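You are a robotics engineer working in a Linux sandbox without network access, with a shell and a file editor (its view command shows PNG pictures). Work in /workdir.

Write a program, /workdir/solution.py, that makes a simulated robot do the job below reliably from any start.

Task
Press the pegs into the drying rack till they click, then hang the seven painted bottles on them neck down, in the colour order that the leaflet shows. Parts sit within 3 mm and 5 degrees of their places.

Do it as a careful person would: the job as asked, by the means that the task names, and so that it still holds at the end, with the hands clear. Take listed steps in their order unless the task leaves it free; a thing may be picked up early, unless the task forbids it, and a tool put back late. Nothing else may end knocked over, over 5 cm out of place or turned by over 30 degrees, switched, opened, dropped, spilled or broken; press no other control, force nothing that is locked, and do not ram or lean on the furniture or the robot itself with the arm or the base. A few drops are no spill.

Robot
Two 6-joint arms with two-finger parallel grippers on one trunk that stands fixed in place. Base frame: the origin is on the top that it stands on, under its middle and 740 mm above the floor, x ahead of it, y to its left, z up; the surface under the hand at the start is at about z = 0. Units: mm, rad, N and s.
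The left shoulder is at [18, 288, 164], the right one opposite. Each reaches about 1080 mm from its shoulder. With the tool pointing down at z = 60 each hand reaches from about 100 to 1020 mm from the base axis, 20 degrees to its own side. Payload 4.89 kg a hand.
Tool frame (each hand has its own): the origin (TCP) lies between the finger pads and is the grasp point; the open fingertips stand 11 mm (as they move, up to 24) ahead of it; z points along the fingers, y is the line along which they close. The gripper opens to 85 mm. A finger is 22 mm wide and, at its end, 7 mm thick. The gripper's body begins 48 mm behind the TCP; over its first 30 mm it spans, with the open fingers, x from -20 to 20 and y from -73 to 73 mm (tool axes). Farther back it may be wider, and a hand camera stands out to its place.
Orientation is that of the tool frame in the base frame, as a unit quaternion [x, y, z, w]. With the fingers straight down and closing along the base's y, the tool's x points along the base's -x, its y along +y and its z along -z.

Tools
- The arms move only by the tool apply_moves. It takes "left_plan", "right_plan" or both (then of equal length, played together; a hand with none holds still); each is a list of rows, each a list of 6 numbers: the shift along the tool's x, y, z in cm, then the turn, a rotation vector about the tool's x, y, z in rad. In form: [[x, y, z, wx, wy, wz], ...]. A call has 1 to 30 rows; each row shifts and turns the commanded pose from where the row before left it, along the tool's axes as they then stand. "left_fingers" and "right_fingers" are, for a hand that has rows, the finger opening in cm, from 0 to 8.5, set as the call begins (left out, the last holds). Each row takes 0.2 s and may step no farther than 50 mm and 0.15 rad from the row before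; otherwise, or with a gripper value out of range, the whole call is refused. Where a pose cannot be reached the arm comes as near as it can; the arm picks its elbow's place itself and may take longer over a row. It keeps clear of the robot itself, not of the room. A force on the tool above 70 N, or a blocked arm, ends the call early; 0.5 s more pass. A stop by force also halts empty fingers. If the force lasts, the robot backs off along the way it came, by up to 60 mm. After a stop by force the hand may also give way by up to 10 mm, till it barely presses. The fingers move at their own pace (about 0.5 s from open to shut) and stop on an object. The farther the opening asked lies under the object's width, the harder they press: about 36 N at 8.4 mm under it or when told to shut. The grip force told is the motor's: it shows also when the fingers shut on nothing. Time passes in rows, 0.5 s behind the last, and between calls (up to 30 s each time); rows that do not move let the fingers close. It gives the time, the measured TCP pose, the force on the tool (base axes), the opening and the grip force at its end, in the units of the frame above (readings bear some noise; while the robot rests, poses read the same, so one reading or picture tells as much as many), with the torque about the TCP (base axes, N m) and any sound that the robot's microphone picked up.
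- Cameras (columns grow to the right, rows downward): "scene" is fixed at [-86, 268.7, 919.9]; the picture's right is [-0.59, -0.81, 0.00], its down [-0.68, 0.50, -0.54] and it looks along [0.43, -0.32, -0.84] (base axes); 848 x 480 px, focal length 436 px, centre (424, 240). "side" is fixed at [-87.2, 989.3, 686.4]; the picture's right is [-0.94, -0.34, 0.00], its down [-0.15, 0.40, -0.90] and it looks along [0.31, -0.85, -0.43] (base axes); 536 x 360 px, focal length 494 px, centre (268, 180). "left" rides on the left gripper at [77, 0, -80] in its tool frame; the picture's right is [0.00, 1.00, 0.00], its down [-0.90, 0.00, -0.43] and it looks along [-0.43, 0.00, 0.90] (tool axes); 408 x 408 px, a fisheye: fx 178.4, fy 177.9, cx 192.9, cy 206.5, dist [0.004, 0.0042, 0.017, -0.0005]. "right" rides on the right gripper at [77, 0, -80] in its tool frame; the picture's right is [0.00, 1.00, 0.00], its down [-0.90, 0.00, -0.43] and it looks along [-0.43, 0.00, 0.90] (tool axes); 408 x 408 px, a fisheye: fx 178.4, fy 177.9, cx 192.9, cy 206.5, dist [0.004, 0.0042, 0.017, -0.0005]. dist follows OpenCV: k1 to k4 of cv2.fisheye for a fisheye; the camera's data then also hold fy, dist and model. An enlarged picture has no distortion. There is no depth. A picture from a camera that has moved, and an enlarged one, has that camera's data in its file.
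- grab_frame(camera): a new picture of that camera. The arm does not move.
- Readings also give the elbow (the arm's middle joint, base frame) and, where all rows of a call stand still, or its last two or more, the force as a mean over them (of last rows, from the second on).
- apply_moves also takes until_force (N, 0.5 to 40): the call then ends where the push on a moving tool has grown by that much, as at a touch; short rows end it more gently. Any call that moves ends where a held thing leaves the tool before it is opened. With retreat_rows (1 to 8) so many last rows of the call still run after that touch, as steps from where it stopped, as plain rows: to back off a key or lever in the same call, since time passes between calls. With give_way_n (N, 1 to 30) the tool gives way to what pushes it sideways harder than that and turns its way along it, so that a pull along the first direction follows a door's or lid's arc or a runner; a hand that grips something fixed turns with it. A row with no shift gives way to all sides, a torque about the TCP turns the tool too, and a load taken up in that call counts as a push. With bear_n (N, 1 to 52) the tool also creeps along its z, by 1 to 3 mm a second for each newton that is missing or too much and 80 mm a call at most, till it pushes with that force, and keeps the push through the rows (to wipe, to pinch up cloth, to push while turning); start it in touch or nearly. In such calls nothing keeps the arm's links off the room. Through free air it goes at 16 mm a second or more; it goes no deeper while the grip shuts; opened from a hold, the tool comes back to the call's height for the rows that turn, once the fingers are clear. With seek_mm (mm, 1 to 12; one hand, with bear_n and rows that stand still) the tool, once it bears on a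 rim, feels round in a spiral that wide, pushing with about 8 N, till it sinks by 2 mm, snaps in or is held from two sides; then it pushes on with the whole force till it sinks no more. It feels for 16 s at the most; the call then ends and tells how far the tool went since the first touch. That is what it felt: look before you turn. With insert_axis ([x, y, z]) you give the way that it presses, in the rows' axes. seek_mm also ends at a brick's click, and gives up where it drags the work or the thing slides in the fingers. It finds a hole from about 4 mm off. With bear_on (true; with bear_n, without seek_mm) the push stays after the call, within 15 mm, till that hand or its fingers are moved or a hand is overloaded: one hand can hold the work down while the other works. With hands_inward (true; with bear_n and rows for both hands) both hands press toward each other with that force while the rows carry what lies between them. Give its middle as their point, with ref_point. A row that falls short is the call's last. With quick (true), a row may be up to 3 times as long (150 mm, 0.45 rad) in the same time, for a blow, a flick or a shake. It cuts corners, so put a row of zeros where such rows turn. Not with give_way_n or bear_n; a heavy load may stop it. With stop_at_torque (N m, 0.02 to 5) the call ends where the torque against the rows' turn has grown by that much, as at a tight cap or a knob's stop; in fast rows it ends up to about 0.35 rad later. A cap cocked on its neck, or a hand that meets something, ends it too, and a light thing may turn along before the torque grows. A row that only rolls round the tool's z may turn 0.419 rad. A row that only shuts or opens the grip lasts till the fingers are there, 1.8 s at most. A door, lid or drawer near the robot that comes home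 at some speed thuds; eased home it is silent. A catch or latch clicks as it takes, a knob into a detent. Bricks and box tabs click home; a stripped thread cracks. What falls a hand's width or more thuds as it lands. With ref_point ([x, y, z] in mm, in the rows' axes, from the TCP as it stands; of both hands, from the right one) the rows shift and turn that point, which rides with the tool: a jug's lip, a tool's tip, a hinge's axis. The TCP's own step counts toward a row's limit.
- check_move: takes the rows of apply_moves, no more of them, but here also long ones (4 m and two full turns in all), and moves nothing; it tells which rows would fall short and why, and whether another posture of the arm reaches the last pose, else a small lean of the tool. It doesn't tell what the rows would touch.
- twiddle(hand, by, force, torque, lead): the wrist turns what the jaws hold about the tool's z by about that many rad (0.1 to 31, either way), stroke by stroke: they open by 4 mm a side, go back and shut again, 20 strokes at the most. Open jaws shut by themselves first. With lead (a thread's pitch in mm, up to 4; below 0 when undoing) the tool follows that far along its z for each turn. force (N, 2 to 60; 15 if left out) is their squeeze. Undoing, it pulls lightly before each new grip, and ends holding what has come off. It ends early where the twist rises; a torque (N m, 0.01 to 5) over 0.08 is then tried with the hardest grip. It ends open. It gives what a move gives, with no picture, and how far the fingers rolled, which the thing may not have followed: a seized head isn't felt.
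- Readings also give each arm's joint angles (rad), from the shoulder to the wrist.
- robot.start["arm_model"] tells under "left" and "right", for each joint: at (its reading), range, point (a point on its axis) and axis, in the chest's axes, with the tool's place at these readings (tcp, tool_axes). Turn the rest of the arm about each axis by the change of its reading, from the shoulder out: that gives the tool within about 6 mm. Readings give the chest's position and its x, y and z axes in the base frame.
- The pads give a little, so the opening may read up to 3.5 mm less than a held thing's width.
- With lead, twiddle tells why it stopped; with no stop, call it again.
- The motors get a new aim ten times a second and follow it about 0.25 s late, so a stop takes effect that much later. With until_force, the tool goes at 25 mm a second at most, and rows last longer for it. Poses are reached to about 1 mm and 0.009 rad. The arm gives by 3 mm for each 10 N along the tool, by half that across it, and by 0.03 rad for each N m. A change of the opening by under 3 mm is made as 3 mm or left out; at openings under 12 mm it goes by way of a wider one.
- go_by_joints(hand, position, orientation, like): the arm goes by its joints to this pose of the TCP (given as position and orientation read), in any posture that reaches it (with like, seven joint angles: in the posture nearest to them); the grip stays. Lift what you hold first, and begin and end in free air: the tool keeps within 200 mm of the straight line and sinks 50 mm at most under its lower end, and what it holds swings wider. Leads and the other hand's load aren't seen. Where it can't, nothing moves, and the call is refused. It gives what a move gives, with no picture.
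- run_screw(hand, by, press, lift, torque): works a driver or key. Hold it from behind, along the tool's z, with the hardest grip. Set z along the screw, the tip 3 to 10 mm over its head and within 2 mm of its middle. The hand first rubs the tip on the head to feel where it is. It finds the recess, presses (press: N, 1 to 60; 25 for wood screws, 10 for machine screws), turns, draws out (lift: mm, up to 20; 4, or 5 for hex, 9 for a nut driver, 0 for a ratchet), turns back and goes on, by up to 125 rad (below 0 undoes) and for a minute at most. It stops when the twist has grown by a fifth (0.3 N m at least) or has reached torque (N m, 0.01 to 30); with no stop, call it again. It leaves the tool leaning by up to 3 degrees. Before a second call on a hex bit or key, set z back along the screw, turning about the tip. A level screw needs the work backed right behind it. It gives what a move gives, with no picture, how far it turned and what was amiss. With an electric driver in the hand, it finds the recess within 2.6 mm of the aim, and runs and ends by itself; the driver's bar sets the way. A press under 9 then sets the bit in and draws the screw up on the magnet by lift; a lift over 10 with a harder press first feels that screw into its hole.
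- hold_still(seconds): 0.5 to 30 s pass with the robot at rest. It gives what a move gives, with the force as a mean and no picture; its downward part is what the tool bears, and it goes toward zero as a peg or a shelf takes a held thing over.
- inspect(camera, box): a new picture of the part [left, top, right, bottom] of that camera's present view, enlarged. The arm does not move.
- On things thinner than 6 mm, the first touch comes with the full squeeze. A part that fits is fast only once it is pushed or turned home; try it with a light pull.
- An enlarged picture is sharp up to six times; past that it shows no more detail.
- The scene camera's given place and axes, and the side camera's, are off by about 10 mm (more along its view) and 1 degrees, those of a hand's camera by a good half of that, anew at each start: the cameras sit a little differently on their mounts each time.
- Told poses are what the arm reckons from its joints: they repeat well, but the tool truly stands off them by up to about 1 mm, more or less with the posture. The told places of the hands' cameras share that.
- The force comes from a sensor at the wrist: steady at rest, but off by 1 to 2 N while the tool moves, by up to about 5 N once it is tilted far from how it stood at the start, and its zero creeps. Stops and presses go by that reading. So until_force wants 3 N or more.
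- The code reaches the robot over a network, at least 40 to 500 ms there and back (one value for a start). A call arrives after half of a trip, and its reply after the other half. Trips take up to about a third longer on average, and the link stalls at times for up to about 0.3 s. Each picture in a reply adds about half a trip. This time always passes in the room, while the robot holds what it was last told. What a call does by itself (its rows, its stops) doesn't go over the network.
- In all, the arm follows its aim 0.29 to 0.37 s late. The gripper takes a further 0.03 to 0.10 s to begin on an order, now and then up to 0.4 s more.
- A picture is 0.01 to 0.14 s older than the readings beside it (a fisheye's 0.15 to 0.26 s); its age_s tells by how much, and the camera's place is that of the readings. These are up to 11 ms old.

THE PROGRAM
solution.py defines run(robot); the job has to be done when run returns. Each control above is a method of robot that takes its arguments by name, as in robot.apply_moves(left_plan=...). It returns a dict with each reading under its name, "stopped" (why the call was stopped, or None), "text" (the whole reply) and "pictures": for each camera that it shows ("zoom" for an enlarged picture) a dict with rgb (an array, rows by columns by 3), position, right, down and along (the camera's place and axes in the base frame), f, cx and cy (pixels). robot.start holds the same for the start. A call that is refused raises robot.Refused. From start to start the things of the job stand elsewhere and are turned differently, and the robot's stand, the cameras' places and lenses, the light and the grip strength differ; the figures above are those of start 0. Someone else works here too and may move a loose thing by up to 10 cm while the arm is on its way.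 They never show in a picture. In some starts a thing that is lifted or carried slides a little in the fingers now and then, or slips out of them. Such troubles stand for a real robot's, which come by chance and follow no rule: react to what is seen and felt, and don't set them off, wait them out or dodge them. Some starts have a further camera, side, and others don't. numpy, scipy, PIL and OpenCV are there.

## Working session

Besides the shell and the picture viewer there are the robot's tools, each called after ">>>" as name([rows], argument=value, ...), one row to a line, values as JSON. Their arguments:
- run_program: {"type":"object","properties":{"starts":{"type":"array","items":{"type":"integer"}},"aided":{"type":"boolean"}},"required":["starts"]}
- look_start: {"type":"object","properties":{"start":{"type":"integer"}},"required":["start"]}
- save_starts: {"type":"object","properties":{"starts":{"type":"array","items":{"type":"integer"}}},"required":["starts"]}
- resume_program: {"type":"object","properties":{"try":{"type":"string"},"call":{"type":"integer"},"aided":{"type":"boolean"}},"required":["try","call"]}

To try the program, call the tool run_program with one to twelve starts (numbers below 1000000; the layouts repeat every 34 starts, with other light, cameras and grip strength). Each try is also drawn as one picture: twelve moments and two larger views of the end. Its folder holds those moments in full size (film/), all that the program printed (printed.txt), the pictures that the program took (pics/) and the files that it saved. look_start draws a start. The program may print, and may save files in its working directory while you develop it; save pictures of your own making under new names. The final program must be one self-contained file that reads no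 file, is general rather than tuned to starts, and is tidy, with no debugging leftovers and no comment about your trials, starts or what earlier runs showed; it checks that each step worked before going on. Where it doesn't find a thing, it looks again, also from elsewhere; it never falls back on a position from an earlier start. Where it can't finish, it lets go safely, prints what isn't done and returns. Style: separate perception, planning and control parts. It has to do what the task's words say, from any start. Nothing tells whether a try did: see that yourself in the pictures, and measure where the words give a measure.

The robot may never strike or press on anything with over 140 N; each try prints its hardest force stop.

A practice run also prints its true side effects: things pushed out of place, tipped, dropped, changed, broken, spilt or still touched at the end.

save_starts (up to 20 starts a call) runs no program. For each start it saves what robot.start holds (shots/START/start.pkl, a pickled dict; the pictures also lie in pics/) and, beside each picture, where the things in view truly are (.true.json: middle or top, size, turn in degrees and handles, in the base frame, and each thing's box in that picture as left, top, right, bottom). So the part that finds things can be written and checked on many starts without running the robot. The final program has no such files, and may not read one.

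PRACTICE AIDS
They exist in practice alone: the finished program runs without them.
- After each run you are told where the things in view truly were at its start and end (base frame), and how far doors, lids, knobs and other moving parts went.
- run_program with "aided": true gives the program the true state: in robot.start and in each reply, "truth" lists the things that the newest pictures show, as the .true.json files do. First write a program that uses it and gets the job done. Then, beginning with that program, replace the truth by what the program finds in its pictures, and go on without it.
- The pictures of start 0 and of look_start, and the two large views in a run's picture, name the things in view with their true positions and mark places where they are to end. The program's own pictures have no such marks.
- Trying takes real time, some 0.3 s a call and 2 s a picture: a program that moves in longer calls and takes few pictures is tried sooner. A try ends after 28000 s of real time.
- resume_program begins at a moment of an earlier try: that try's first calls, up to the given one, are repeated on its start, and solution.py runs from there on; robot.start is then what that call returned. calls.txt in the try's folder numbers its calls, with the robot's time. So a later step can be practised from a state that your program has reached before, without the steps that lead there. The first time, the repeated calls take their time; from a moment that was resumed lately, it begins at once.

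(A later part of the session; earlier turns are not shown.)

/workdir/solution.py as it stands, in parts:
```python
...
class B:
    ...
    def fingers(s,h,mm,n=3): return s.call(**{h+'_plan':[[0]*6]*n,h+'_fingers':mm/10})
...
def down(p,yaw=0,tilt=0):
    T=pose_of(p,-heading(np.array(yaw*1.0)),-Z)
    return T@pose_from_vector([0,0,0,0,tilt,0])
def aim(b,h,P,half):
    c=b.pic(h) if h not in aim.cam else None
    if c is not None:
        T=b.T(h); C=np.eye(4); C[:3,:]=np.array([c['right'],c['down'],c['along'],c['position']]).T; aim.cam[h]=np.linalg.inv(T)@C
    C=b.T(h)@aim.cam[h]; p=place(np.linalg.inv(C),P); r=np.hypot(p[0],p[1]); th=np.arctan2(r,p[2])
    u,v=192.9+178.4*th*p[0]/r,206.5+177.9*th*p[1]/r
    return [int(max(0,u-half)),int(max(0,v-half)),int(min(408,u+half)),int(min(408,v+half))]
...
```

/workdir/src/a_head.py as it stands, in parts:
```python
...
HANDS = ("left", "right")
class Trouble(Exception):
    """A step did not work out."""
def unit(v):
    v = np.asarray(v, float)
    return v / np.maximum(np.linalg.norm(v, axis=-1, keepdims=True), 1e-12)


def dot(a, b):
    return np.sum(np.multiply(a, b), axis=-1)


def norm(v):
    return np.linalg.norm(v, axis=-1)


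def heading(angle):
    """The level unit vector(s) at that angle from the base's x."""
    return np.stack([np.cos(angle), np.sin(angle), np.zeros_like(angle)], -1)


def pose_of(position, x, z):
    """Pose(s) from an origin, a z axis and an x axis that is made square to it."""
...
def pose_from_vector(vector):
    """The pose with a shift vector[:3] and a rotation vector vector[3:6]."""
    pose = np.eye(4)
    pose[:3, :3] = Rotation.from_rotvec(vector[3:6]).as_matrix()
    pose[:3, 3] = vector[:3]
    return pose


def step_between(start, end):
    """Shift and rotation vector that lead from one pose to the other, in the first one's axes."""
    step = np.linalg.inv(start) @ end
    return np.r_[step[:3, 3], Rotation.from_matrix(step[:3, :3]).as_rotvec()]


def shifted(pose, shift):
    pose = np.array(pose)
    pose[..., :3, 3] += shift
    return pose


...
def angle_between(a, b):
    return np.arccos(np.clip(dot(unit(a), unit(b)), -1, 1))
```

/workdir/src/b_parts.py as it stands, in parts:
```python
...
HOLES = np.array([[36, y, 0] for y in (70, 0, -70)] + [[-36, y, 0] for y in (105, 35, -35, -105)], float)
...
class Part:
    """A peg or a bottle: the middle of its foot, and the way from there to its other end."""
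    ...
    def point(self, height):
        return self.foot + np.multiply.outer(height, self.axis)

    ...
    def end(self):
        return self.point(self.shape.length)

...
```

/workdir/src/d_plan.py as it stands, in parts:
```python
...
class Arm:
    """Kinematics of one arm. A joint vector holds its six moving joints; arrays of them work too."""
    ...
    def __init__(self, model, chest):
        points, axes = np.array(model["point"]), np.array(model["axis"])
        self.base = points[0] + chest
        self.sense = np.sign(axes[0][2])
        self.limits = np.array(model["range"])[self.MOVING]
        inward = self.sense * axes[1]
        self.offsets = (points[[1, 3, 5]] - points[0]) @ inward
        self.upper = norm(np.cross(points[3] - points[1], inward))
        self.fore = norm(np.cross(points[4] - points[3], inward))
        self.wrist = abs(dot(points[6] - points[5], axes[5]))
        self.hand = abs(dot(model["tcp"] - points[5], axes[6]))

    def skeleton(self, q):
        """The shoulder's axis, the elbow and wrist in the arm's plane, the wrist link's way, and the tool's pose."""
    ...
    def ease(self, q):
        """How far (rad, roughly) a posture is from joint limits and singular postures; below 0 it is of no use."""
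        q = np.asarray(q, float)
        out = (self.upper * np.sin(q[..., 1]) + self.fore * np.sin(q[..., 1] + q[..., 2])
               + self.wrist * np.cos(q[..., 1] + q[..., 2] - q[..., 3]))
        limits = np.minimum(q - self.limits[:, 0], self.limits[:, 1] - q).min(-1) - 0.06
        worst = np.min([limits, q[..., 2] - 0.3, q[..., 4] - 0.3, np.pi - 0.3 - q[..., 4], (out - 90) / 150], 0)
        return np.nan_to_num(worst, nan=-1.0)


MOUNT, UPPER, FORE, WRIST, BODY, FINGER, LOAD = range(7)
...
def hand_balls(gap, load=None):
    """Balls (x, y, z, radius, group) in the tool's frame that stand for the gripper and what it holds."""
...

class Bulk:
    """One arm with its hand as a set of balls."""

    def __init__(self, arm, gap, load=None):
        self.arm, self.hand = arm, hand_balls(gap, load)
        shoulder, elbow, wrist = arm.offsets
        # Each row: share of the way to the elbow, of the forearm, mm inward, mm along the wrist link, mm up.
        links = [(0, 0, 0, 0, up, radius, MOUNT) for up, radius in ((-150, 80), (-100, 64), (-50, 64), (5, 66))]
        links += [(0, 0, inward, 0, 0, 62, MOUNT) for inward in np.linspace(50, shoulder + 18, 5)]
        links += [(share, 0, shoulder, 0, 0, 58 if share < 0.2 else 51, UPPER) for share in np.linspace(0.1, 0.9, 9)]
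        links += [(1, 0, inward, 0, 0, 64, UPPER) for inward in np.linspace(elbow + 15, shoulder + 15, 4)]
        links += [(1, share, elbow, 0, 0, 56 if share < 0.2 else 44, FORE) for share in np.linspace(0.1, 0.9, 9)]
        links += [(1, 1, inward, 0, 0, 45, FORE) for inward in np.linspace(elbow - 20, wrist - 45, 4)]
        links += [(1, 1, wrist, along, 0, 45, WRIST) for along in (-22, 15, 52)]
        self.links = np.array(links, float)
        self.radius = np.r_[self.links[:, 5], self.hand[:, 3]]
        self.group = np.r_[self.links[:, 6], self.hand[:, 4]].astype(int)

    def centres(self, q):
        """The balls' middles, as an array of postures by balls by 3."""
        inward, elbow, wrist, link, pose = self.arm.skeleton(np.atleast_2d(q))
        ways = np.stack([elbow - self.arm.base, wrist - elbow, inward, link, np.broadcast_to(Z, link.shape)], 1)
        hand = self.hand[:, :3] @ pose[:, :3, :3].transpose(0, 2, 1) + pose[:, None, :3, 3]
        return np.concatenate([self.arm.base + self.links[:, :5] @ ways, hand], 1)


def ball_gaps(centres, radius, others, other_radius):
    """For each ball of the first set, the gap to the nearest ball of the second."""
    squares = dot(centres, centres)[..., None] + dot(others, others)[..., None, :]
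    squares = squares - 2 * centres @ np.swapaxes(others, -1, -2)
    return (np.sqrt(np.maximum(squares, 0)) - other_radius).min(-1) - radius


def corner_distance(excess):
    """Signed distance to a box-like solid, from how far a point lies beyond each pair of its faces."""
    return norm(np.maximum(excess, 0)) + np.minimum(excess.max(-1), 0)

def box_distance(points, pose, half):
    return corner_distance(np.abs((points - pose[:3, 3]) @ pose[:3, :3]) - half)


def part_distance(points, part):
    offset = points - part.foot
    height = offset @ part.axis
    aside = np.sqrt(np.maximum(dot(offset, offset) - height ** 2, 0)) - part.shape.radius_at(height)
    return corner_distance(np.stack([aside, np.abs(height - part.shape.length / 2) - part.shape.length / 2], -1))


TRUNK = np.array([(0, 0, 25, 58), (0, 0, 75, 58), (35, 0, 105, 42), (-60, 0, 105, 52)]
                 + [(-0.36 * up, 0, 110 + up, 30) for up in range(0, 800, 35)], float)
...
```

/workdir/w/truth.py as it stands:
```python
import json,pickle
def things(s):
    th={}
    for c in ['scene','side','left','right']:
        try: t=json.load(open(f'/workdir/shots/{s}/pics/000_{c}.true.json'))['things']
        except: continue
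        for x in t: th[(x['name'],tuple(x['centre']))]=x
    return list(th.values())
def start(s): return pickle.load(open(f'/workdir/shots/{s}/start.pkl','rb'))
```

View /workdir/w/a.png

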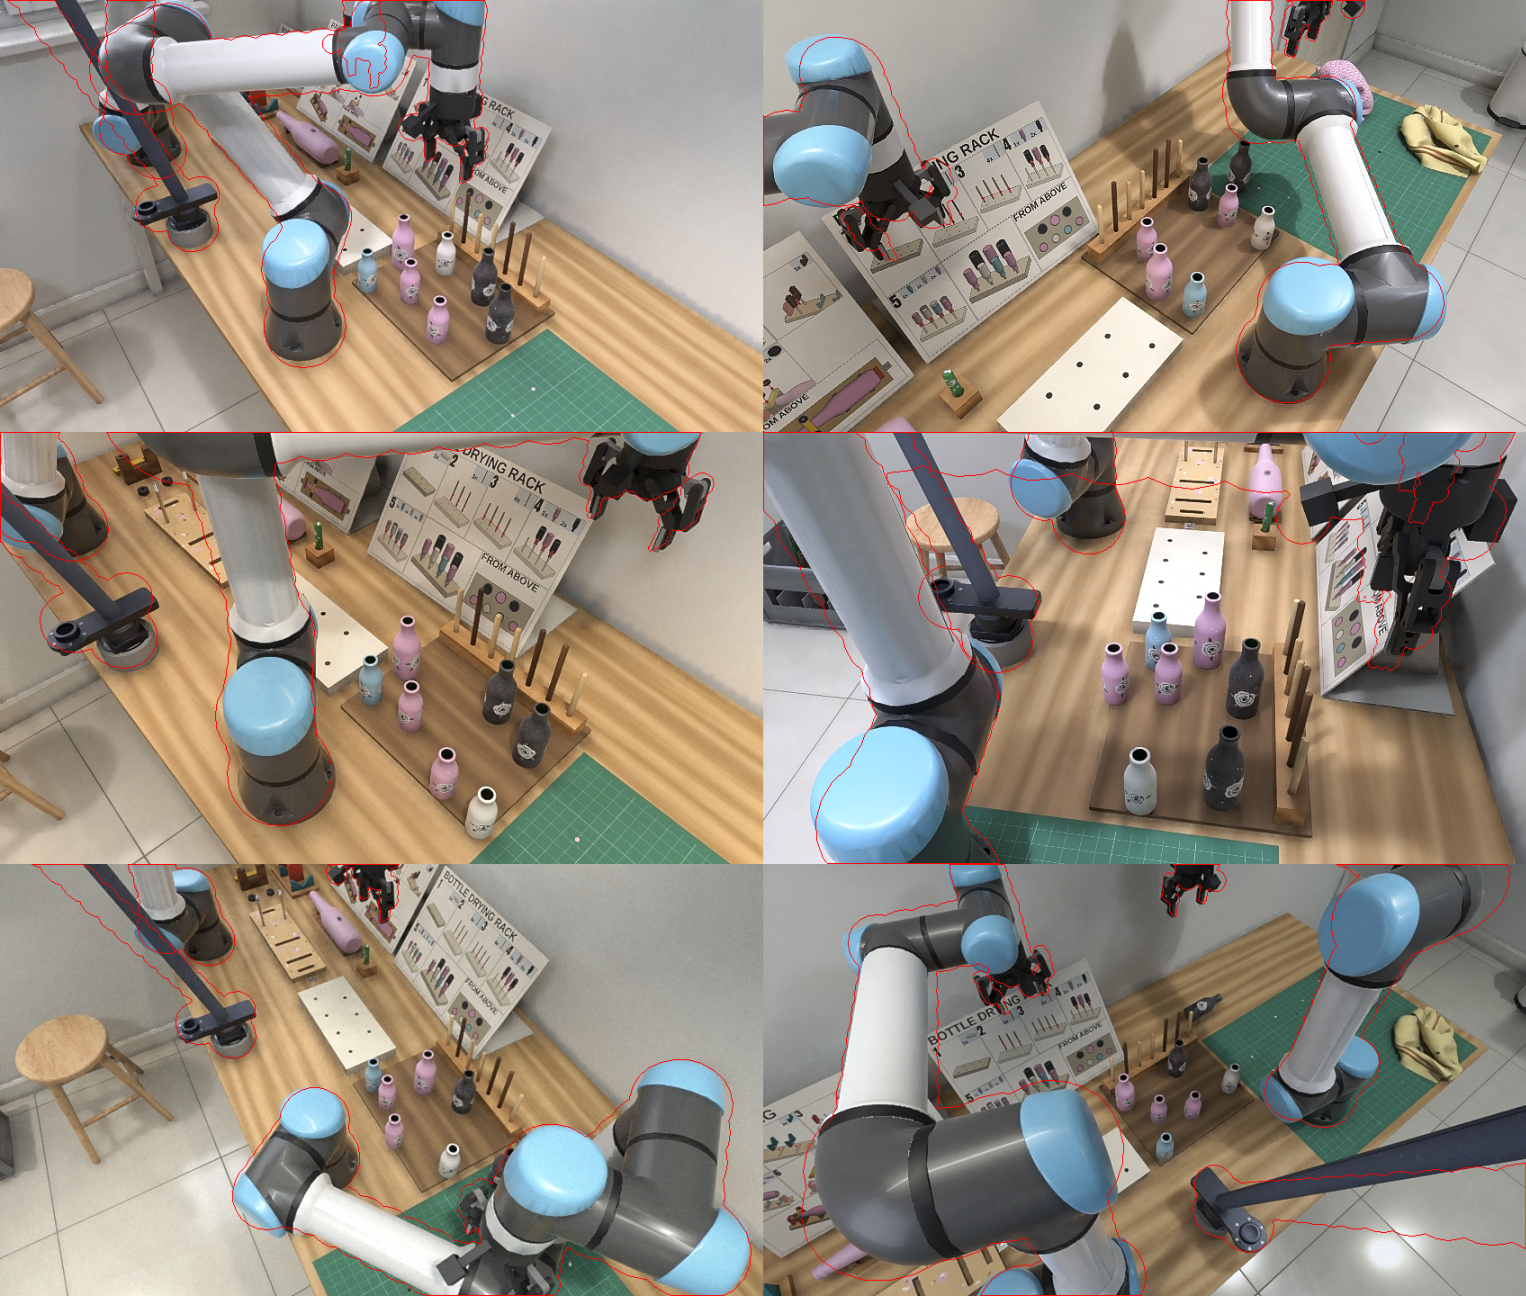

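```bash
cd /workdir; python3 - <<'E'
import re
s=open('src/d_plan.py').read()
a=s.index('class Bulk:'); b=s.index('def ball_gaps')
s=s[:a]+'''class Bulk:
    """One arm with its hand as a set of balls."""

    FOOT = 4

    def __init__(self, arm, gap, load=None):
        self.arm, self.hand = arm, hand_balls(gap, load)
        shoulder, elbow, wrist = arm.offsets
        # Each row: share of the upper arm, of the forearm, mm inward, along the wrist link, up, ahead, radius, group.
        links = [(0, 0, 0, 0, up, 0, radius, MOUNT) for up, radius in ((-150, 78), (-100, 63), (-50, 63), (5, 66))]
        links += [(0, 0, inward, 0, 0, 0, 62, MOUNT) for inward in np.linspace(50, shoulder + 12, 5)]
        links += [(0, 0, shoulder + 45, 0, -36 * np.cos(turn), 36 * np.sin(turn), 25, MOUNT)
                  for turn in np.linspace(-1.6, 1.6, 5)]
        links += [(share, 0, shoulder, 0, 0, 0, 58 if share < 0.2 else 51, UPPER) for share in np.linspace(0.1, 0.9, 9)]
        links += [(1, 0, inward, 0, 0, 0, 65, UPPER) for inward in np.linspace(elbow + 15, shoulder + 15, 4)]
        links += [(1, share, elbow, 0, 0, 0, 56 if share < 0.2 else 44, FORE) for share in np.linspace(0.1, 0.9, 9)]
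        links += [(1, 1, inward, 0, 0, 0, 46, FORE) for inward in np.linspace(elbow - 20, wrist - 45, 4)]
        links += [(1, 1, wrist, along, 0, 0, 46, WRIST) for along in (-22, 15, 52)]
        self.links = np.array(links, float)
        self.radius = np.r_[self.links[:, 6], self.hand[:, 3]]
        self.group = np.r_[self.links[:, 7], self.hand[:, 4]].astype(int)

    def centres(self, q):
        """The balls' middles, as an array of postures by balls by 3."""
        inward, elbow, wrist, link, pose = self.arm.skeleton(np.atleast_2d(q))
        ways = np.stack([elbow - self.arm.base, wrist - elbow, inward, link, np.broadcast_to(Z, link.shape),
                         self.arm.sense * np.cross(inward, Z)], 1)
        hand = self.hand[:, :3] @ pose[:, :3, :3].transpose(0, 2, 1) + pose[:, None, :3, 3]
        return np.concatenate([self.arm.base + self.links[:, :6] @ ways, hand], 1)

    def balls(self, q):
        """The balls (x, y, z, radius, group) in one posture."""
        return np.c_[self.centres(q)[0], self.radius, self.group]


'''+s[b:]
a=s.index('TRUNK = ')
s=s[:a]+'''TRUNK = np.array([(0, 0, 25, 55), (0, 0, 75, 55), (35, 0, 105, 42), (-60, 0, 105, 52)]
                 + [(-0.31 * up, 0, 110 + up, 30) for up in range(0, 800, 35)], float)
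CLUTTER_TOP = 105.0


@dataclass
class Room:
    """What an arm has to keep off besides the table: parts, boxes (pose, half size) and the other arm's balls."""

    parts: list
    boxes: list
    other: np.ndarray = None

    def without(self, *parts):
        return replace(self, parts=[part for part in self.parts if part not in parts])

    def distance(self, points):
        distance = points[..., 2].copy()
        for pose, half in self.boxes:
            distance = np.minimum(distance, box_distance(points, pose, half))
        for part in self.parts:
            near = norm(points - part.middle) < 200
            distance[near] = np.minimum(distance[near], part_distance(points[near], part))
        return distance


# The room that each group of balls is to have around it: in passing, and on the straight last stretch to a part.
PASSING = np.array([5.0, 25, 25, 25, 22, 22, 20])
WORKING = np.array([4.0, 12, 12, 12, 4, 0.5, -1e3])


def ball_slack(bulk, centres, room, margins, target=None):
    """How many mm each ball has to spare beyond its margin; below 0 it is too near to something.

    The target is a part that the fingers may touch, but not the rest of the hand."""
    radius, group = bulk.radius, bulk.group
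    spare = room.distance(centres) - radius - margins[group]
    spare[:, :Bulk.FOOT] = 1e3

    def limit(chosen, gaps):
        spare[:, chosen] = np.minimum(spare[:, chosen], gaps)

    def keep_apart(chosen, others, other_radius):
        limit(chosen, ball_gaps(centres[:, chosen], radius[chosen], others, other_radius))

    high = (group > MOUNT) & (group < BODY) if margins is WORKING else group > MOUNT
    limit(high, centres[:, high, 2] - radius[high] - CLUTTER_TOP)
    if target is not None:
        body = group == BODY
        limit(body, part_distance(centres[:, body], target) - radius[body] + 1)
    inner, fore = group <= UPPER, group == FORE
    keep_apart(group >= WRIST, centres[:, inner], radius[inner] + 10)
    keep_apart((group >= BODY) & (radius < 40), centres[:, fore], radius[fore] + 10)
    keep_apart(group > MOUNT, TRUNK[:, :3], TRUNK[:, 3] + 12)
    if room.other is not None:
        of_links = room.other[:, 4] < BODY
        keep_apart((group > MOUNT) & (group < BODY), room.other[:, :3], room.other[:, 3] + 35)
        keep_apart((group >= BODY) & (margins[group] > 0), room.other[:, :3],
                   room.other[:, 3] + np.where(of_links, 35, margins[BODY] + 2))
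    return spare


def slack(bulk, q, room, margins, target=None):
    """For each posture, the least that any ball has to spare; a posture of no use gets far less than 0."""
    q = np.atleast_2d(q)
    usable = bulk.arm.ease(q) >= 0
    spare = np.full(len(q), -1e3)
    if usable.any():
        spare[usable] = ball_slack(bulk, bulk.centres(q[usable]), room, margins, target).min(1)
    return spare


JOINT_REACH = np.array([700.0, 700, 550, 380, 330, 130])


def travel(a, b):
    """Roughly how far, in mm, the hand moves between two postures."""
    return norm((np.asarray(b) - a) * JOINT_REACH)


def find_way(bulk, start, goal, room, singular_too=False):
    """Postures from start to goal such that the straight joint moves between them are free, or None."""
    arm, random = bulk.arm, np.random.default_rng(0)
    end_centres = bulk.centres([start, goal])
    end_lack = np.minimum(ball_slack(bulk, end_centres, room, PASSING) - 1, 0)
    least_ease = -np.inf if singular_too else min(arm.ease(start), arm.ease(goal), 0) - 0.01

    def free(a, b):
        q = np.linspace(a, b, int(travel(a, b) / 25) + 2)
        if arm.ease(q).min() < least_ease:
            return False
        for offset in range(min(3, len(q))):
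            centres = bulk.centres(q[offset::3])
            # A ball that is tight for room at an end of the way may stay so while it is near that end.
            nearness = np.clip(2 - norm(centres[:, None] - end_centres) / 70, 0, 1)
            if (ball_slack(bulk, centres, room, PASSING) < (end_lack * nearness).min(1)).any():
                return False
        return True

    def shortened(way):
        for _ in range(2):
            dense = np.concatenate([np.linspace(a, b, 4)[:-1] for a, b in zip(way, way[1:])] + [way[-1:]])
            way, at = [dense[0]], 0
            while at < len(dense) - 1:
                at = next(i for i in range(len(dense) - 1, at, -1) if i == at + 1 or free(dense[at], dense[i]))
                way.append(dense[at])
            way = way[::-1]
        return way

    if free(start, goal):
        return [start, goal]
    trees = [[np.array(start)]], [[np.array(goal)]]
    for attempt in range(500):
        grown, other = trees[attempt % 2], trees[1 - attempt % 2]
        sample = start + random.random() * (goal - start) + random.normal(0, 0.25 + attempt / 500, 6)
        sample = np.clip(sample, arm.limits[:, 0] + 0.1, arm.limits[:, 1] - 0.1)
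        branch = min(grown, key=lambda way: travel(way[-1], sample))
        sample = branch[-1] + (sample - branch[-1]) * min(1, 400 / travel(branch[-1], sample))
        if free(branch[-1], sample):
            grown.append(branch + [sample])
            meeting = min(other, key=lambda way: travel(way[-1], sample))
            if free(sample, meeting[-1]):
                way = grown[-1] + meeting[::-1]
                return shortened(way[::-1] if attempt % 2 else way)
    return None


def parking_postures(roll):
    """Postures with the hand high up and pointing down, in which an arm may wait."""
    return np.array([(pan, lift, elbow, lift + elbow, np.pi / 2, roll) for pan in (-0.9, -0.5, -0.2, 0.05, 0.5, 1.0)
                     for lift, elbow in ((-0.3, 1.65), (-0.3, 1.2))])


def sight_poses(mount, target, distances, leans, bearings=8, rolls=12):
    """Tool poses whose camera has the target a little above its picture's middle, clear of the fingers.

    A lean is the angle between the line of sight and straight down."""
    sights = np.array([(distance, lean, bearing, roll) for distance in distances for lean in leans
                       for bearing in np.arange(bearings if lean else 1) * 2 * np.pi / bearings
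                       for roll in np.arange(rolls) * 2 * np.pi / rolls])
    distance, lean, bearing, roll = sights.T
    line = np.sin(lean)[:, None] * heading(bearing) - np.cos(lean)[:, None] * Z
    cameras = pose_of(target - distance[:, None] * line, heading(roll), line)
    return cameras @ pose_from_vector([0, 0, 0, -0.2, 0, 0]) @ np.linalg.inv(mount), line
'''
open('src/d_plan.py','w').write(s)
E
cat > src/c1_view.py <<'E'


# ======================================================================================
# Perception: pictures and their geometry
# ======================================================================================

class View:
    """A picture with its camera's geometry. A hand camera's told pose is corrected by fixes[camera]."""

    def __init__(self, picture, camera, fixes, balls):
        self.camera, self.fixes, self.balls = camera, fixes, balls
        self.rgb = np.asarray(picture["rgb"])
        self.told = np.eye(4)
        self.told[:3] = np.array([picture[key] for key in ("right", "down", "along", "position")]).T
        self.told[:3, :3] = Rotation.from_matrix(self.told[:3, :3]).as_matrix()
        self.focal = np.array([picture["f"], picture.get("fy", picture["f"])], float)
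        self.centre = np.array([picture["cx"], picture["cy"]], float)
        self.dist = np.array(picture["dist"], float) if picture.get("model") == "fisheye" else None
        self.size = np.array(self.rgb.shape[1::-1])

    @property
    def pose(self):
        return self.told @ self.fixes[self.camera] if self.camera in self.fixes else self.told

    @property
    def eye(self):
        return self.pose[:3, 3]

    def bent(self, angle):
        return angle * np.polyval(np.r_[self.dist[::-1], 1], angle ** 2)

    def project(self, points, pose=None):
        pose = self.pose if pose is None else pose
        local = (np.asarray(points) - pose[:3, 3]) @ pose[:3, :3]
        if self.dist is None:
            return self.centre + self.focal * local[..., :2] / np.maximum(local[..., 2:], 1e-3)
        aside = np.maximum(norm(local[..., :2]), 1e-9)
        return self.centre + self.focal * local[..., :2] * (self.bent(np.arctan2(aside, local[..., 2])) / aside)[..., None]

    def rays(self, pixels):
        flat = (np.asarray(pixels, float) - self.centre) / self.focal
        if self.dist is not None:
            aside, angles = np.maximum(norm(flat), 1e-9), np.linspace(0, 1.5, 300)
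            flat = flat * (np.tan(np.interp(aside, self.bent(angles), angles)) / aside)[..., None]
        return unit(np.concatenate([flat, np.ones_like(flat[..., :1])], -1)) @ self.pose[:3, :3].T

    def on_level(self, pixels, height):
        """Where the rays through these pixels meet the level plane at that height."""
        rays = self.rays(pixels)
        return self.eye + rays * ((height - self.eye[2]) / np.minimum(rays[..., 2:], -1e-3))

    def scale(self, point):
        """Pixels per mm at that point."""
        return self.focal[0] / norm(np.asarray(point) - self.eye)

    def holds(self, pixels, border=2):
        inside = ((pixels >= border) & (pixels <= self.size - 1 - border)).all(-1)
        return inside if self.dist is None else inside & (norm(pixels - self.centre) < 0.49 * self.size[0])


def sample(image, pixels):
    """The image's values at an array of pixel positions."""
    flat = np.asarray(pixels, np.float32).reshape(-1, 2)
    padded = np.zeros((-(-len(flat) // 1024) * 1024, 2), np.float32)
    padded[:len(flat)] = np.clip(flat, -1, 1e4)
    values = cv2.remap(image, padded.reshape(-1, 1024, 2), None, cv2.INTER_LINEAR, borderMode=cv2.BORDER_REPLICATE)
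    return values.reshape((-1,) + image.shape[2:])[:len(flat)].reshape(np.shape(pixels)[:-1] + image.shape[2:])


def hidden(eye, points, balls):
    """Whether one of the balls (x, y, z, radius) lies on the line from the eye to each point."""
    lines, offsets = np.asarray(points) - eye, balls[:, :3] - eye
    keep = norm(offsets) > balls[:, 3] + 12
    offsets, radius = offsets[keep], balls[keep, 3]
    along = unit(lines) @ offsets.T
    return ((along > 0) & (along < norm(lines)[..., None]) & (dot(offsets, offsets) - along ** 2 < radius ** 2)).any(-1)
E
cat > src/e_control.py <<'E'


# ======================================================================================
# Control: moves, grips and pictures
# ======================================================================================

class Dropped(Trouble):
    """What a hand held has left it."""


def other_hand(hand):
    return HANDS[1 - HANDS.index(hand)]


def eased_shares(length):
    """Shares of a move that is so many full rows long, reached row by row with a soft start and end."""
    count = 1
    while True:
        index = np.arange(count)
        speed = np.minimum(np.minimum(0.35 * (index + 1), 0.09 * (count - index) ** 1.7), 1)
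        if speed.sum() >= length:
            return np.cumsum(speed) / speed.sum()
        count += 1


class Rig:
    """The robot's controls in terms of poses and postures, with the newest readings."""

    ROW_SHIFT, ROW_TURN, ROW_JOINT, MOST_ROWS = 44.0, 0.135, 0.16, 30

    def __init__(self, robot):
        self.robot, self.state = robot, robot.start
        chest = np.array(self.state["chest position"])
        self.arms = {hand: Arm(self.state["arm_model"][hand], chest) for hand in HANDS}
        self.aim = {hand: self.pose(hand) for hand in HANDS}
        self.load = {hand: None for hand in HANDS}
        self.fixes = {hand: np.eye(4) for hand in HANDS}
        self.lens = {hand: View(self.state["pictures"][hand], hand, {}, None) for hand in HANDS}
        self.told_mount = {hand: np.linalg.inv(self.pose(hand)) @ self.lens[hand].told for hand in HANDS}

    def pose(self, hand):
        pose = np.eye(4)
        pose[:3, :3] = Rotation.from_quat(self.state[hand + "_orientation"]).as_matrix()
        pose[:3, 3] = self.state[hand + "_position"]
        return pose

    def joints(self, hand):
        return np.array(self.state[hand + "_joint angles"])[Arm.MOVING]

    def gap(self, hand):
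        return self.state[hand + "_finger_gap"]

    def force(self, hand):
        return np.array(self.state.get(hand + "_mean force", self.state[hand + "_wrist_force"]))

    def mount(self, hand):
        """The pose of the hand's camera in its tool frame."""
        return self.told_mount[hand] @ self.fixes[hand]

    def bulk(self, hand):
        return Bulk(self.arms[hand], np.clip(self.gap(hand), 0, 85), self.load[hand])

    def balls(self, hand):
        return self.bulk(hand).balls(self.joints(hand))

    def rows(self, hand, poses):
        poses = [self.aim[hand]] + list(poses)
        return [(step_between(a, b) * [0.1, 0.1, 0.1, 1, 1, 1]).tolist() for a, b in zip(poses, poses[1:])]

    def play(self, hand, poses, gap=None, **options):
        """One call through these poses. Returns why it stopped early, or None."""
        if gap is not None:
            options[hand + "_fingers"] = float(np.clip(gap, 0, 85)) / 10
        self.state = self.robot.apply_moves(**{hand + "_plan": self.rows(hand, poses)}, **options)
        stopped = self.state["stopped"]
        free_run = not stopped and not {"bear_n", "give_way_n"} & set(options)
        self.aim[hand] = poses[-1] if free_run else self.pose(hand)
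        return stopped

    def run_along(self, hand, pose_at, length, rest, gap=None, **options):
        """Play a move, given as a function of its share done, that is so many full rows long."""
        pieces = int(length / (self.MOST_ROWS - 8 - rest)) + 1
        for piece in range(pieces):
            poses = [pose_at((piece + share) / pieces) for share in eased_shares(length / pieces)]
            stopped = self.play(hand, poses + poses[-1:] * (rest if piece == pieces - 1 else 0), gap, **options)
            if stopped:
                return stopped
        return None

    def follow(self, hand, way, gap=None, pace=1.0):
        """Go through these postures. Returns why it stopped early, or None."""
        arm = self.arms[hand]
        dense = np.concatenate([np.linspace(a, b, 40)[1:] for a, b in zip(way, way[1:])])
        dense = np.r_[[way[0]], dense]
        poses = arm.pose(dense)
        turns = Rotation.from_matrix(poses[:-1, :3, :3].transpose(0, 2, 1) @ poses[1:, :3, :3]).magnitude()
        effort = np.max([norm(np.diff(poses[:, :3, 3], axis=0)) / self.ROW_SHIFT, turns / self.ROW_TURN,
                         np.abs(np.diff(dense, axis=0)).max(1) / self.ROW_JOINT], 0) / pace + 1e-9
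        done = np.r_[0, np.cumsum(effort)]

        def pose_at(share):
            return arm.pose([np.interp(share * done[-1], done, joint) for joint in dense.T])

        return self.run_along(hand, pose_at, done[-1], 1, gap)

    def slide(self, hand, goal, speed=120.0, gap=None, rest=1, **options):
        """Go straight to a pose, at most so many mm a second. Returns why it stopped early, or None."""
        start = self.aim[hand]
        step = step_between(start, goal)
        length = max(norm(step[:3]) / min(0.2 * speed, self.ROW_SHIFT), norm(step[3:]) / (0.7 * self.ROW_TURN))
        return self.run_along(hand, lambda share: start @ pose_from_vector(share * step), length, rest, gap, **options)

    def feel(self, hand, goal, force, step=4.0):
        """Go slowly and straight toward a pose till the push has grown by that force. Returns why it stopped, or None."""
        start = self.aim[hand]
        way = step_between(start, goal)
        count = int(np.clip(np.ceil(norm(way[:3]) / step), 1, self.MOST_ROWS))
        return self.play(hand, [start @ pose_from_vector(way * (i + 1) / count) for i in range(count)], until_force=force)

    def set_gap(self, hand, gap):
        self.play(hand, [self.aim[hand]] * 3, gap)
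        return self.gap(hand)

    def swing(self, hand, q):
        """Go to a posture by the joints, which may pass singular postures."""
        pose = self.arms[hand].pose(q)
        self.state = self.robot.go_by_joints(hand=hand, position=pose[:3, 3].tolist(), like=np.insert(q, 2, 0).tolist(),
                                             orientation=Rotation.from_matrix(pose[:3, :3]).as_quat().tolist())
        self.aim[hand] = self.pose(hand)

    def view_of(self, picture, camera):
        balls = np.concatenate([self.balls(hand)[:, :4] for hand in HANDS] + [TRUNK])
        return View(picture, camera, self.fixes, balls)

    def picture(self, camera):
        return self.view_of(self.robot.grab_frame(camera=camera)["pictures"][camera], camera)

    def close_up(self, hand, points, border=10.0):
        """An enlarged picture by a hand's camera that holds these points and so many mm around them."""
        lens, camera = self.lens[hand], self.pose(hand) @ self.mount(hand)
        points = np.atleast_2d(points)
        pixels = lens.project(points, camera)
        pad = (border * lens.focal[0] / norm(points - camera[:3, 3]))[:, None]
        low, high = (pixels - pad).min(0), (pixels + pad).max(0)
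        middle, half = np.clip((low + high) / 2, 50, lens.size - 50), np.clip((high - low) / 2, 22, 125)
        box = np.r_[np.maximum(middle - half, 0), np.minimum(middle + half, lens.size)].round().astype(int).tolist()
        return self.view_of(self.robot.inspect(camera=hand, box=box)["pictures"]["zoom"], hand)
E
cat > src/f_mover.py <<'E'


class Mover:
    """Takes the arms through the room, one at a time; the other one makes way where it has to."""

    def __init__(self, rig, furnish):
        self.rig, self.furnish = rig, furnish

    def room(self, hand=None):
        """The room as it is known now; for a hand, with the other arm where it stands."""
        return replace(self.furnish(), other=hand and self.rig.balls(other_hand(hand)))

    def check(self, hand, stopped):
        if self.rig.load[hand] is not None and self.rig.gap(hand) < 4:
            raise Dropped(f"the {self.rig.load[hand]} has left the {hand} hand")
        if stopped:
            raise Trouble(stopped)

    def travel(self, hand, goal, gap=None):
        """Go to a posture if there is a free way, and tell whether there was."""
        rig = self.rig
        if travel(rig.joints(hand), goal) < 3:
            return True
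        way = find_way(rig.bulk(hand), rig.joints(hand), goal, self.room(hand))
        if way is None:
            return False
        self.check(hand, rig.follow(hand, way, gap, pace=1.0 if rig.load[hand] is None else 0.8))
        miss = step_between(rig.pose(hand), rig.aim[hand])
        if norm(miss[:3]) > 6 or norm(miss[3:]) > 0.04:
            rig.aim[hand] = rig.pose(hand)
            raise Trouble(f"the {hand} arm fell short of its goal")
        return True

    def make_way(self, hand, postures, anyway=False):
        """Park the other arm if it stands in the way of this one's postures."""
        rig, other = self.rig, other_hand(hand)
        centres, bulk = rig.bulk(hand).centres(postures), rig.bulk(other)
        swept = np.c_[centres.reshape(-1, 3), np.tile(rig.bulk(hand).radius, len(centres))]

        def apart(q):
            return ball_gaps(bulk.centres(q)[:, bulk.group > MOUNT], bulk.radius[bulk.group > MOUNT],
                             swept[:, :3], swept[:, 3]).min(1)

        if apart(rig.joints(other))[0] > 45 and not anyway:
            return
        places = parking_postures(np.clip(rig.joints(other)[5], -2, 2))
        places = places[slack(bulk, places, self.room(other), PASSING) >= 0]
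        for q in sorted(places, key=lambda q: travel(rig.joints(other), q) - 12 * min(apart(q)[0], 110)):
            if self.travel(other, q):
                return

    def go(self, hand, goal, later=(), gap=None):
        """Go to a posture; the other arm also makes way for the later postures."""
        rig = self.rig
        passed = [*np.linspace(rig.joints(hand), goal, 6)[2:], *later]
        for anyway in (False, True):
            self.make_way(hand, passed, anyway)
            if self.travel(hand, goal, gap):
                return
        raise Trouble(f"there is no free way for the {hand} arm")

    def rise(self, hand, height):
        """Lift the hand straight up to that height, or as near to it as the arm reaches."""
        rig = self.rig
        start = rig.aim[hand]
        poses = [shifted(start, up * Z) for up in np.linspace(height - start[2, 3], 0, 8, endpoint=False) if up > 0]
        for pose in poses:
            if rig.arms[hand].ease(rig.arms[hand].joints(pose)) >= 0:
                return self.check(hand, rig.slide(hand, pose, 200, rest=0))

    def unfold(self, hand):
        """Bring an arm that stands in a posture of another kind into the elbow-up one."""
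        rig = self.rig
        for goal in parking_postures(0.0)[[7, 9, 11]]:
            if rig.arms[hand].ease(rig.joints(hand)) >= 0:
                return
            way = find_way(rig.bulk(hand), rig.joints(hand), goal, self.room(hand), singular_too=True) or []
            try:
                for a, b in zip(way, way[1:]):
                    for q in np.linspace(a, b, int(travel(a, b) / 350) + 2)[1:]:
                        rig.swing(hand, q)
            except rig.robot.Refused:
                continue

    def look_from(self, hands, target, distances, leans, merit=None):
        """Aim the camera of one of these hands at the target, from where the merit of the sight less the way there
        is highest. The merit is a function of the tool poses and the lines of sight. Returns the hand."""
        rig, options = self.rig, []
        for hand in hands:
            poses, lines = sight_poses(rig.mount(hand), target, distances, leans)
            q = rig.arms[hand].joints(poses)
            worth = -travel(rig.joints(hand), q) + (0 if merit is None else merit(poses, lines))
            worth += 400 * np.minimum(rig.arms[hand].ease(q), 0.25)
            options += [(worth[i], hand, q[i]) for i in np.flatnonzero((rig.arms[hand].ease(q) >= 0) & np.isfinite(worth))]
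        room, bulks, failures = self.room(), {hand: rig.bulk(hand) for hand in hands}, 0
        for _, hand, q in sorted(options, key=lambda option: -option[0]):
            balls = bulks[hand].balls(q)
            eye = (rig.arms[hand].pose(q) @ rig.mount(hand))[:3, 3]
            if slack(bulks[hand], q, room, PASSING)[0] < 0 or hidden(eye, target, balls[balls[:, 4] < BODY]):
                continue
            try:
                self.go(hand, q)
                return hand
            except Dropped:
                raise
            except Trouble:
                failures += 1
                if failures > 2:
                    break
        raise Trouble("no camera gets a sight of the place")
E
cat > w/collect.py <<'E'
import pickle,time
def run(robot):
    rig=Rig(robot); log=[]
    unknown=[(pose_of([450,0,0],X,Z),np.array([310,2000,180])),(pose_of([640,0,0],X,Z),np.array([150,2000,270])),(pose_of([1170,0,0],X,Z),np.array([500,2000,2000]))]
    mv=Mover(rig,lambda:Room([],unknown))
    def keep(tag,v,extra=None):
        log.append(dict(tag=tag,camera=v.camera,rgb=v.rgb,told=v.told,focal=v.focal,centre=v.centre,dist=v.dist,balls=v.balls.astype(np.float32),tcp=rig.pose(v.camera),extra=extra)); print(tag,v.camera,rig.state['time'],np.round(v.eye),round(v.focal[0]))
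    truth=robot.start['truth']
    try:
        for h in HANDS:
            if rig.arms[h].ease(rig.joints(h))>=0: mv.rise(h,380)
        for h in HANDS: mv.unfold(h)
        print('unfolded',rig.state['time'],rig.joints('right'))
        for h,y in (('left',350),('left',50),('right',-600),('right',-300)):
            T=np.array([330,y,0.])
            mv.look_from([h],T,(480,560),(0,0.3,0.55),lambda p,l:3000*-l[:,2])
            keep('wide',rig.picture(h)); keep('zoom',rig.close_up(h,T+[[-170,-170,0],[170,-170,0],[170,170,0],[-170,170,0]]))
        pegs=[t for t in truth if 'peg' in t['name']]
        P=np.array([t['centre'] for t in pegs]); 
        rack=np.array([280 if P[:,0].mean()>430 else 230,round((P[:,1].max()-126+340-15)/50)*50+15,28.]); print('rack',rack)
        for h in HANDS:
            seen=[]
            for k in range(6):
                def merit(p,l):
                    if not seen: return 0*l[:,2]
                    d=np.min([Rotation.from_matrix(s[:3,:3].T@p[:,:3,:3]).magnitude() for s in seen],0)
                    dl=np.min([angle_between(l,s) for s in seenl],0)
                    return 1200*np.minimum(d,1.3)+1500*np.minimum(dl,0.6)
                if k==0: seenl=[]
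                mv.look_from([h],rack,(290,380),(0,0.4,0.7),merit)
                seen.append(rig.pose(h)); v=rig.close_up(h,rack+HOLES,22); seenl.append(unit(rack-v.eye)); keep('cal',v)
                keep('wide2',rig.picture(h))
        T=rack+[280,-140,30]
        h=mv.look_from(HANDS,T,(330,400),(0.4,0.7),lambda p,l:2500*l[:,0]-1000*np.abs(l[:,1])); keep('leaflet',rig.close_up(h,T,170)); keep('wide2',rig.picture(h))
        M=P.mean(0)
        for sgn in (1,-1):
            h=mv.look_from(HANDS,M,(330,400),(0.4,0.7),lambda p,l:2500*l@unit([0.5,sgn,0])); keep('pegs',rig.close_up(h,np.r_[P+[0,0,80],P-[0,0,50]],15)); keep('wide2',rig.picture(h))
        for t in [t for t in truth if t['name'] in('mini bottle','cordial bottle')]:
            c=np.array(t['centre'],float)
            try: h=mv.look_from(HANDS,c,(300,380),(0.3,0.55))
            except Trouble as e: print('NO',e); continue
            keep('bottle',rig.close_up(h,c,85),t)
    finally:
        pickle.dump(dict(log=log,truth=truth),open('log.pkl','wb'))
E
cat src/a_head.py src/b_parts.py src/c1_view.py src/d_plan.py src/e_control.py src/f_mover.py w/collect.py > solution.py
cat > w/fake.py <<'E'
"""kinematic stand-in for the robot, to try planning offline"""
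import sys,copy; sys.path.insert(0,'/workdir/w')
import numpy as np
from truth import start,things
class Fake:
    class Refused(Exception): pass
    def __init__(s,n,M):
        s.M=M; s.start=start(n); s.start['truth']=things(n); s.st={k:v for k,v in s.start.items() if k not in('pictures',)}
        s.arms={h:M.Arm(s.start['arm_model'][h],np.array(s.start['chest position'])) for h in M.HANDS}; s.calls=0
        s.T={h:s.arms[h].pose(np.array(s.st[h+'_joint angles'])[M.Arm.MOVING]) for h in M.HANDS}
        s.mount={h:np.linalg.inv(s.T[h])@M.View(s.start['pictures'][h],h,{},None).told for h in M.HANDS}
    def setq(s,h,q):
        s.T[h]=T=s.arms[h].pose(q); s.st[h+'_joint angles']=list(np.insert(q,2,0)); s.st[h+'_position']=list(T[:3,3]); s.st[h+'_orientation']=list(s.M.Rotation.from_matrix(T[:3,:3]).as_quat())
    def apply_moves(s,**k):
        s.calls+=1
        for h in s.M.HANDS:
            if h+'_plan' in k:
                rows=k[h+'_plan']; assert 1<=len(rows)<=30,len(rows); T=s.T[h]
                for r in rows:
                    r=np.array(r); assert np.linalg.norm(r[:3])<=5 and np.linalg.norm(r[3:])<=0.15,r
                    T=T@s.M.pose_from_vector(r*[10,10,10,1,1,1])
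                if np.abs(rows).max()>1e-9: s.setq(h,s.arms[h].joints(T))
                s.st['time']+=0.2*len(rows)+0.7
                if h+'_fingers' in k: s.st[h+'_finger_gap']=k[h+'_fingers']*10
        return dict(s.st)
    def go_by_joints(s,hand,position,orientation,like):
        s.setq(hand,np.array(like)[s.M.Arm.MOVING]); s.st['time']+=1.5; return dict(s.st)
    def pic(s,h):
        p=dict(s.start['pictures'][h]); C=s.T[h]@s.mount[h]; p['right'],p['down'],p['along'],p['position']=C[:3].T; return p
    def grab_frame(s,camera): return dict(pictures={camera:s.pic(camera)})
    def inspect(s,camera,box): return dict(pictures={'zoom':s.pic(camera)})
E
mkdir -p /tmp/x; cd /tmp/x; cat > /workdir/w/t1.py <<'E'
import sys,time,io,contextlib; sys.path[:0]=['/workdir','/workdir/w']
import solution as M
from fake import Fake
for n in map(int,sys.argv[1:]):
    t=time.time(); f=Fake(n,M); o=io.StringIO()
    try:
        with contextlib.redirect_stdout(o): M.run(f)
    except M.Trouble as e: print(o.getvalue()[-300:],'TROUBLE',e)
    print(n,round(f.st['time']),f.calls,round(time.time()-t,1),o.getvalue().count('NO'))
    if n==14: print(o.getvalue())
E
python3 /workdir/w/t1.py 0 3 14 21 30 31
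```

```text
0 130 40 2.9 0
3 114 33 2.8 0
14 141 37 1.0 0
unfolded 11.1 [ 0.05       -0.3         1.2         0.9         1.57079633  0.        ]
wide left 14.2 [447. 233. 535.] 178
zoom left 14.2 [447. 233. 535.] 178
wide left 16.7 [330.  50. 560.] 178
zoom left 16.7 [330.  50. 560.] 178
wide right 20.0 [ 330. -434.  534.] 178
zoom right 20.0 [ 330. -434.  534.] 178
wide right 22.5 [ 330. -299.  480.] 178
zoom right 22.5 [ 330. -299.  480.] 178
rack [ 280. -185.   28.]
cal left 25.2 [384. -80. 378.] 178
wide2 left 25.2 [384. -80. 378.] 178
cal left 32.2 [ 279. -298.  295.] 178
wide2 left 32.2 [ 279. -298.  295.] 178
cal left 36.900000000000006 [ 133. -186.  378.] 178
wide2 left 36.900000000000006 [ 133. -186.  378.] 178
cal left 44.70000000000001 [ 280. -187.  408.] 178
wide2 left 44.70000000000001 [ 280. -187.  408.] 178
cal left 49.00000000000001 [ 106. -359.  318.] 178
wide2 left 49.00000000000001 [ 106. -359.  318.] 178
cal left 53.10000000000001 [ 524. -187.  319.] 178
wide2 left 53.10000000000001 [ 524. -187.  319.] 178
cal right 60.10000000000001 [ 385. -289.  378.] 178
wide2 right 60.10000000000001 [ 385. -289.  378.] 178
cal right 64.2 [385. -80. 378.] 178
wide2 right 64.2 [385. -80. 378.] 178
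cal right 69.7 [175. -80. 377.] 178
wide2 right 69.7 [175. -80. 377.] 178
cal right 73.8 [280.  59. 319.] 178
wide2 right 73.8 [280.  59. 319.] 178
cal right 81.0 [107. -12. 318.] 178
wide2 right 81.0 [107. -12. 318.] 178
cal right 88.6 [453. -13. 318.] 178
wide2 right 88.6 [453. -13. 318.] 178
leaflet right 96.2 [ 302. -324.  364.] 178
wide2 right 96.2 [ 302. -324.  364.] 178
pegs right 99.10000000000001 [ 369. -434.  390.] 178
wide2 right 99.10000000000001 [ 369. -434.  390.] 178
pegs right 102.4 [ 310. -374.  338.] 178
wide2 right 102.4 [ 310. -374.  338.] 178
bottle right 105.9 [ 315. -437.  383.] 178
bottle right 109.0 [ 226. -429.  382.] 178
bottle right 111.5 [ 239. -318.  345.] 178
bottle right 113.8 [ 249. -312.  383.] 178
bottle left 125.69999999999999 [ 359. -552.  389.] 178
bottle right 137.0 [ 314. -198.  397.] 178
bottle right 141.1 [ 390. -439.  398.] 178

unfolded 2.6 [-1.24098900e+00  2.26031861e-04  1.48806904e+00  1.48529507e+00
  1.57099997e+00 -1.24298900e+00]
wide left 5.9 [330. 208. 459.] 178
zoom left 5.9 [330. 208. 459.] 178
wide left 9.2 [330.  50. 480.] 178
zoom left 9.2 [330.  50. 480.] 178
 TROUBLE no camera gets a sight of the place
21 12 5 3.2 0
30 120 33 3.0 0
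31 138 37 0.9 0
```

```bash
cd /workdir; cat >> w/truth.py <<'E'
import numpy as np
def part_of(M,t):
    sh={s.name:s for s in M.BOTTLES+M.PEGS}.get(t['name'])
    if sh is None: return None
    c=np.array(t['centre'],float); y=np.radians(t['yaw']); ti=np.radians(t['tilt'])
    a=np.array([np.sin(y)*np.sin(ti),-np.cos(y)*np.sin(ti),np.cos(ti)])
    return M.Part(sh,c-a*sh.length/2,a)
E
python3 - <<'E'
import sys; sys.path[:0]=['/workdir','/workdir/w']
import solution as M, numpy as np
from truth import *
for s in range(34):
    st=start(s); parts=[p for p in (part_of(M,t) for t in things(s)) if p]
    o=f'{s}'
    for h in M.HANDS:
        a=M.Arm(st['arm_model'][h],np.array(st['chest position'])); b=M.Bulk(a,85); q=np.array(st[h+'_joint angles'])[M.Arm.MOVING]
        pans=np.arange(-1.6,2.4,0.05); Q=np.tile(q,(len(pans),1)); Q[:,0]=pans
        c=b.centres(Q)[:,4:14]; d=np.min([M.part_distance(c,p) for p in parts],0)-b.radius[4:14]; d=d.min(1)
        bad=pans[d<5]
        o+=f"  {h} pan {q[0]:.2f} " + (f"blocked {bad.min():.2f}..{bad.max():.2f} ({d.min():.0f})" if len(bad) else '')
    if 'blocked' in o: print(o)
E
```

```text
4  left pan 0.49   right pan -0.68 blocked -1.60..-1.30 (-6)
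5  left pan 0.61   right pan -0.81 blocked -1.60..-1.20 (-7)
8  left pan 0.52   right pan -0.33 blocked -0.95..-0.70 (-3)
14  left pan 0.63   right pan 2.34 blocked -1.60..-1.30 (-6)
20  left pan 0.46   right pan -0.47 blocked -0.95..-0.70 (-5)
21  left pan 0.66   right pan -1.24 blocked -1.60..-1.55 (-1)
23  left pan 0.58   right pan -0.57 blocked -1.60..-1.10 (-6)
24  left pan 0.52   right pan -0.66 blocked -1.55..-1.30 (-3)
25  left pan 0.55   right pan -0.41 blocked -1.60..-0.75 (-7)
30  left pan 0.62   right pan 2.28 blocked -1.60..-0.45 (-7)
31  left pan 0.75   right pan 2.18 blocked -1.60..-1.15 (-4)
33  left pan 0.68   right pan -0.39 blocked -1.60..-0.65 (-37)
```

```bash
cd /workdir; python3 - <<'E'
s=open('src/d_plan.py').read()
s=s.replace('''    def distance(self, points):
        distance = points[..., 2].copy()
        for pose, half in self.boxes:
            distance = np.minimum(distance, box_distance(points, pose, half))
''','''    def distance(self, points):
        distance = points[..., 2].copy()
        for pose, half in self.boxes:
            distance = np.minimum(distance, box_distance(points, pose, half))
''')
s=s.replace('''    spare = room.distance(centres) - radius - margins[group]
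    spare[:, :Bulk.FOOT] = 1e3
''','''    spare = room.distance(centres) - radius - margins[group]
    spare[:, group == MOUNT] = 1e3
    shoulder = np.flatnonzero(group == MOUNT)[Bulk.FOOT:]
    spare[:, shoulder] = Room(room.parts, []).distance(centres[:, shoulder]) - radius[shoulder] - margins[MOUNT]
''')
s=s.replace('''        self.upper = norm(''','''        self.least_pan = -np.pi
        self.upper = norm(''')
s=s.replace('''        worst = np.min([limits, q[..., 2] - 0.3, q[..., 4] - 0.3, np.pi - 0.3 - q[..., 4], (out - 90) / 150], 0)
        return np.nan_to_num(worst, nan=-1.0)''','''        worst = np.min([limits, q[..., 2] - 0.3, q[..., 4] - 0.3, np.pi - 0.3 - q[..., 4], (out - 90) / 150], 0)
        return np.where(q[..., 0] >= self.least_pan, np.nan_to_num(worst, nan=-1.0), -1.0)''')
open('src/d_plan.py','w').write(s)
s=open('w/collect.py').read()
s=s.replace('''    try:
        for h in HANDS:
            if rig''','''    for h in HANDS: rig.arms[h].least_pan=min(rig.joints(h)[0],0)-0.02
    try:
        for h in HANDS:
            if rig''')
open('w/collect.py','w').write(s)
E
cat src/a_head.py src/b_parts.py src/c1_view.py src/d_plan.py src/e_control.py src/f_mover.py w/collect.py > solution.py
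cd /tmp/x; python3 /workdir/w/t1.py $(seq 0 13) $(seq 15 33) | tr '\n' ';'
```

```text
0 130 40 2.8 0;1 107 32 1.5 0;2 118 34 1.6 0;3 110 32 2.7 0;4 112 33 0.6 0;5 106 32 0.7 0;6 119 34 0.7 0;7 117 34 0.7 0;8 118 34 0.7 0;9 113 32 1.7 0;10 117 34 0.7 0;11 118 34 0.7 0;12 120 34 1.7 0;13 115 34 0.6 0;15 113 33 0.6 0;16 119 34 0.7 0;17 122 36 0.8 0;18 120 36 0.7 0;19 115 32 1.6 0;20 117 35 0.8 0;unfolded 2.6 [-1.24098900e+00  2.26031861e-04  1.48806904e+00  1.48529507e+00;  1.57099997e+00 -1.24298900e+00];wide left 5.9 [330. 208. 459.] 178;zoom left 5.9 [330. 208. 459.] 178;wide left 9.2 [330.  50. 480.] 178;zoom left 9.2 [330.  50. 480.] 178; TROUBLE no camera gets a sight of the place;21 12 5 2.9 0;22 120 36 0.6 0;23 104 31 0.7 1;24 114 34 0.6 0;25 111 34 3.0 0;26 113 34 0.6 0;27 115 35 0.6 0;28 125 38 2.9 0;29 126 36 0.8 0;30 119 32 0.5 0;31 135 36 0.6 0;32 111 33 1.5 0;33 115 35 3.6 0;
```

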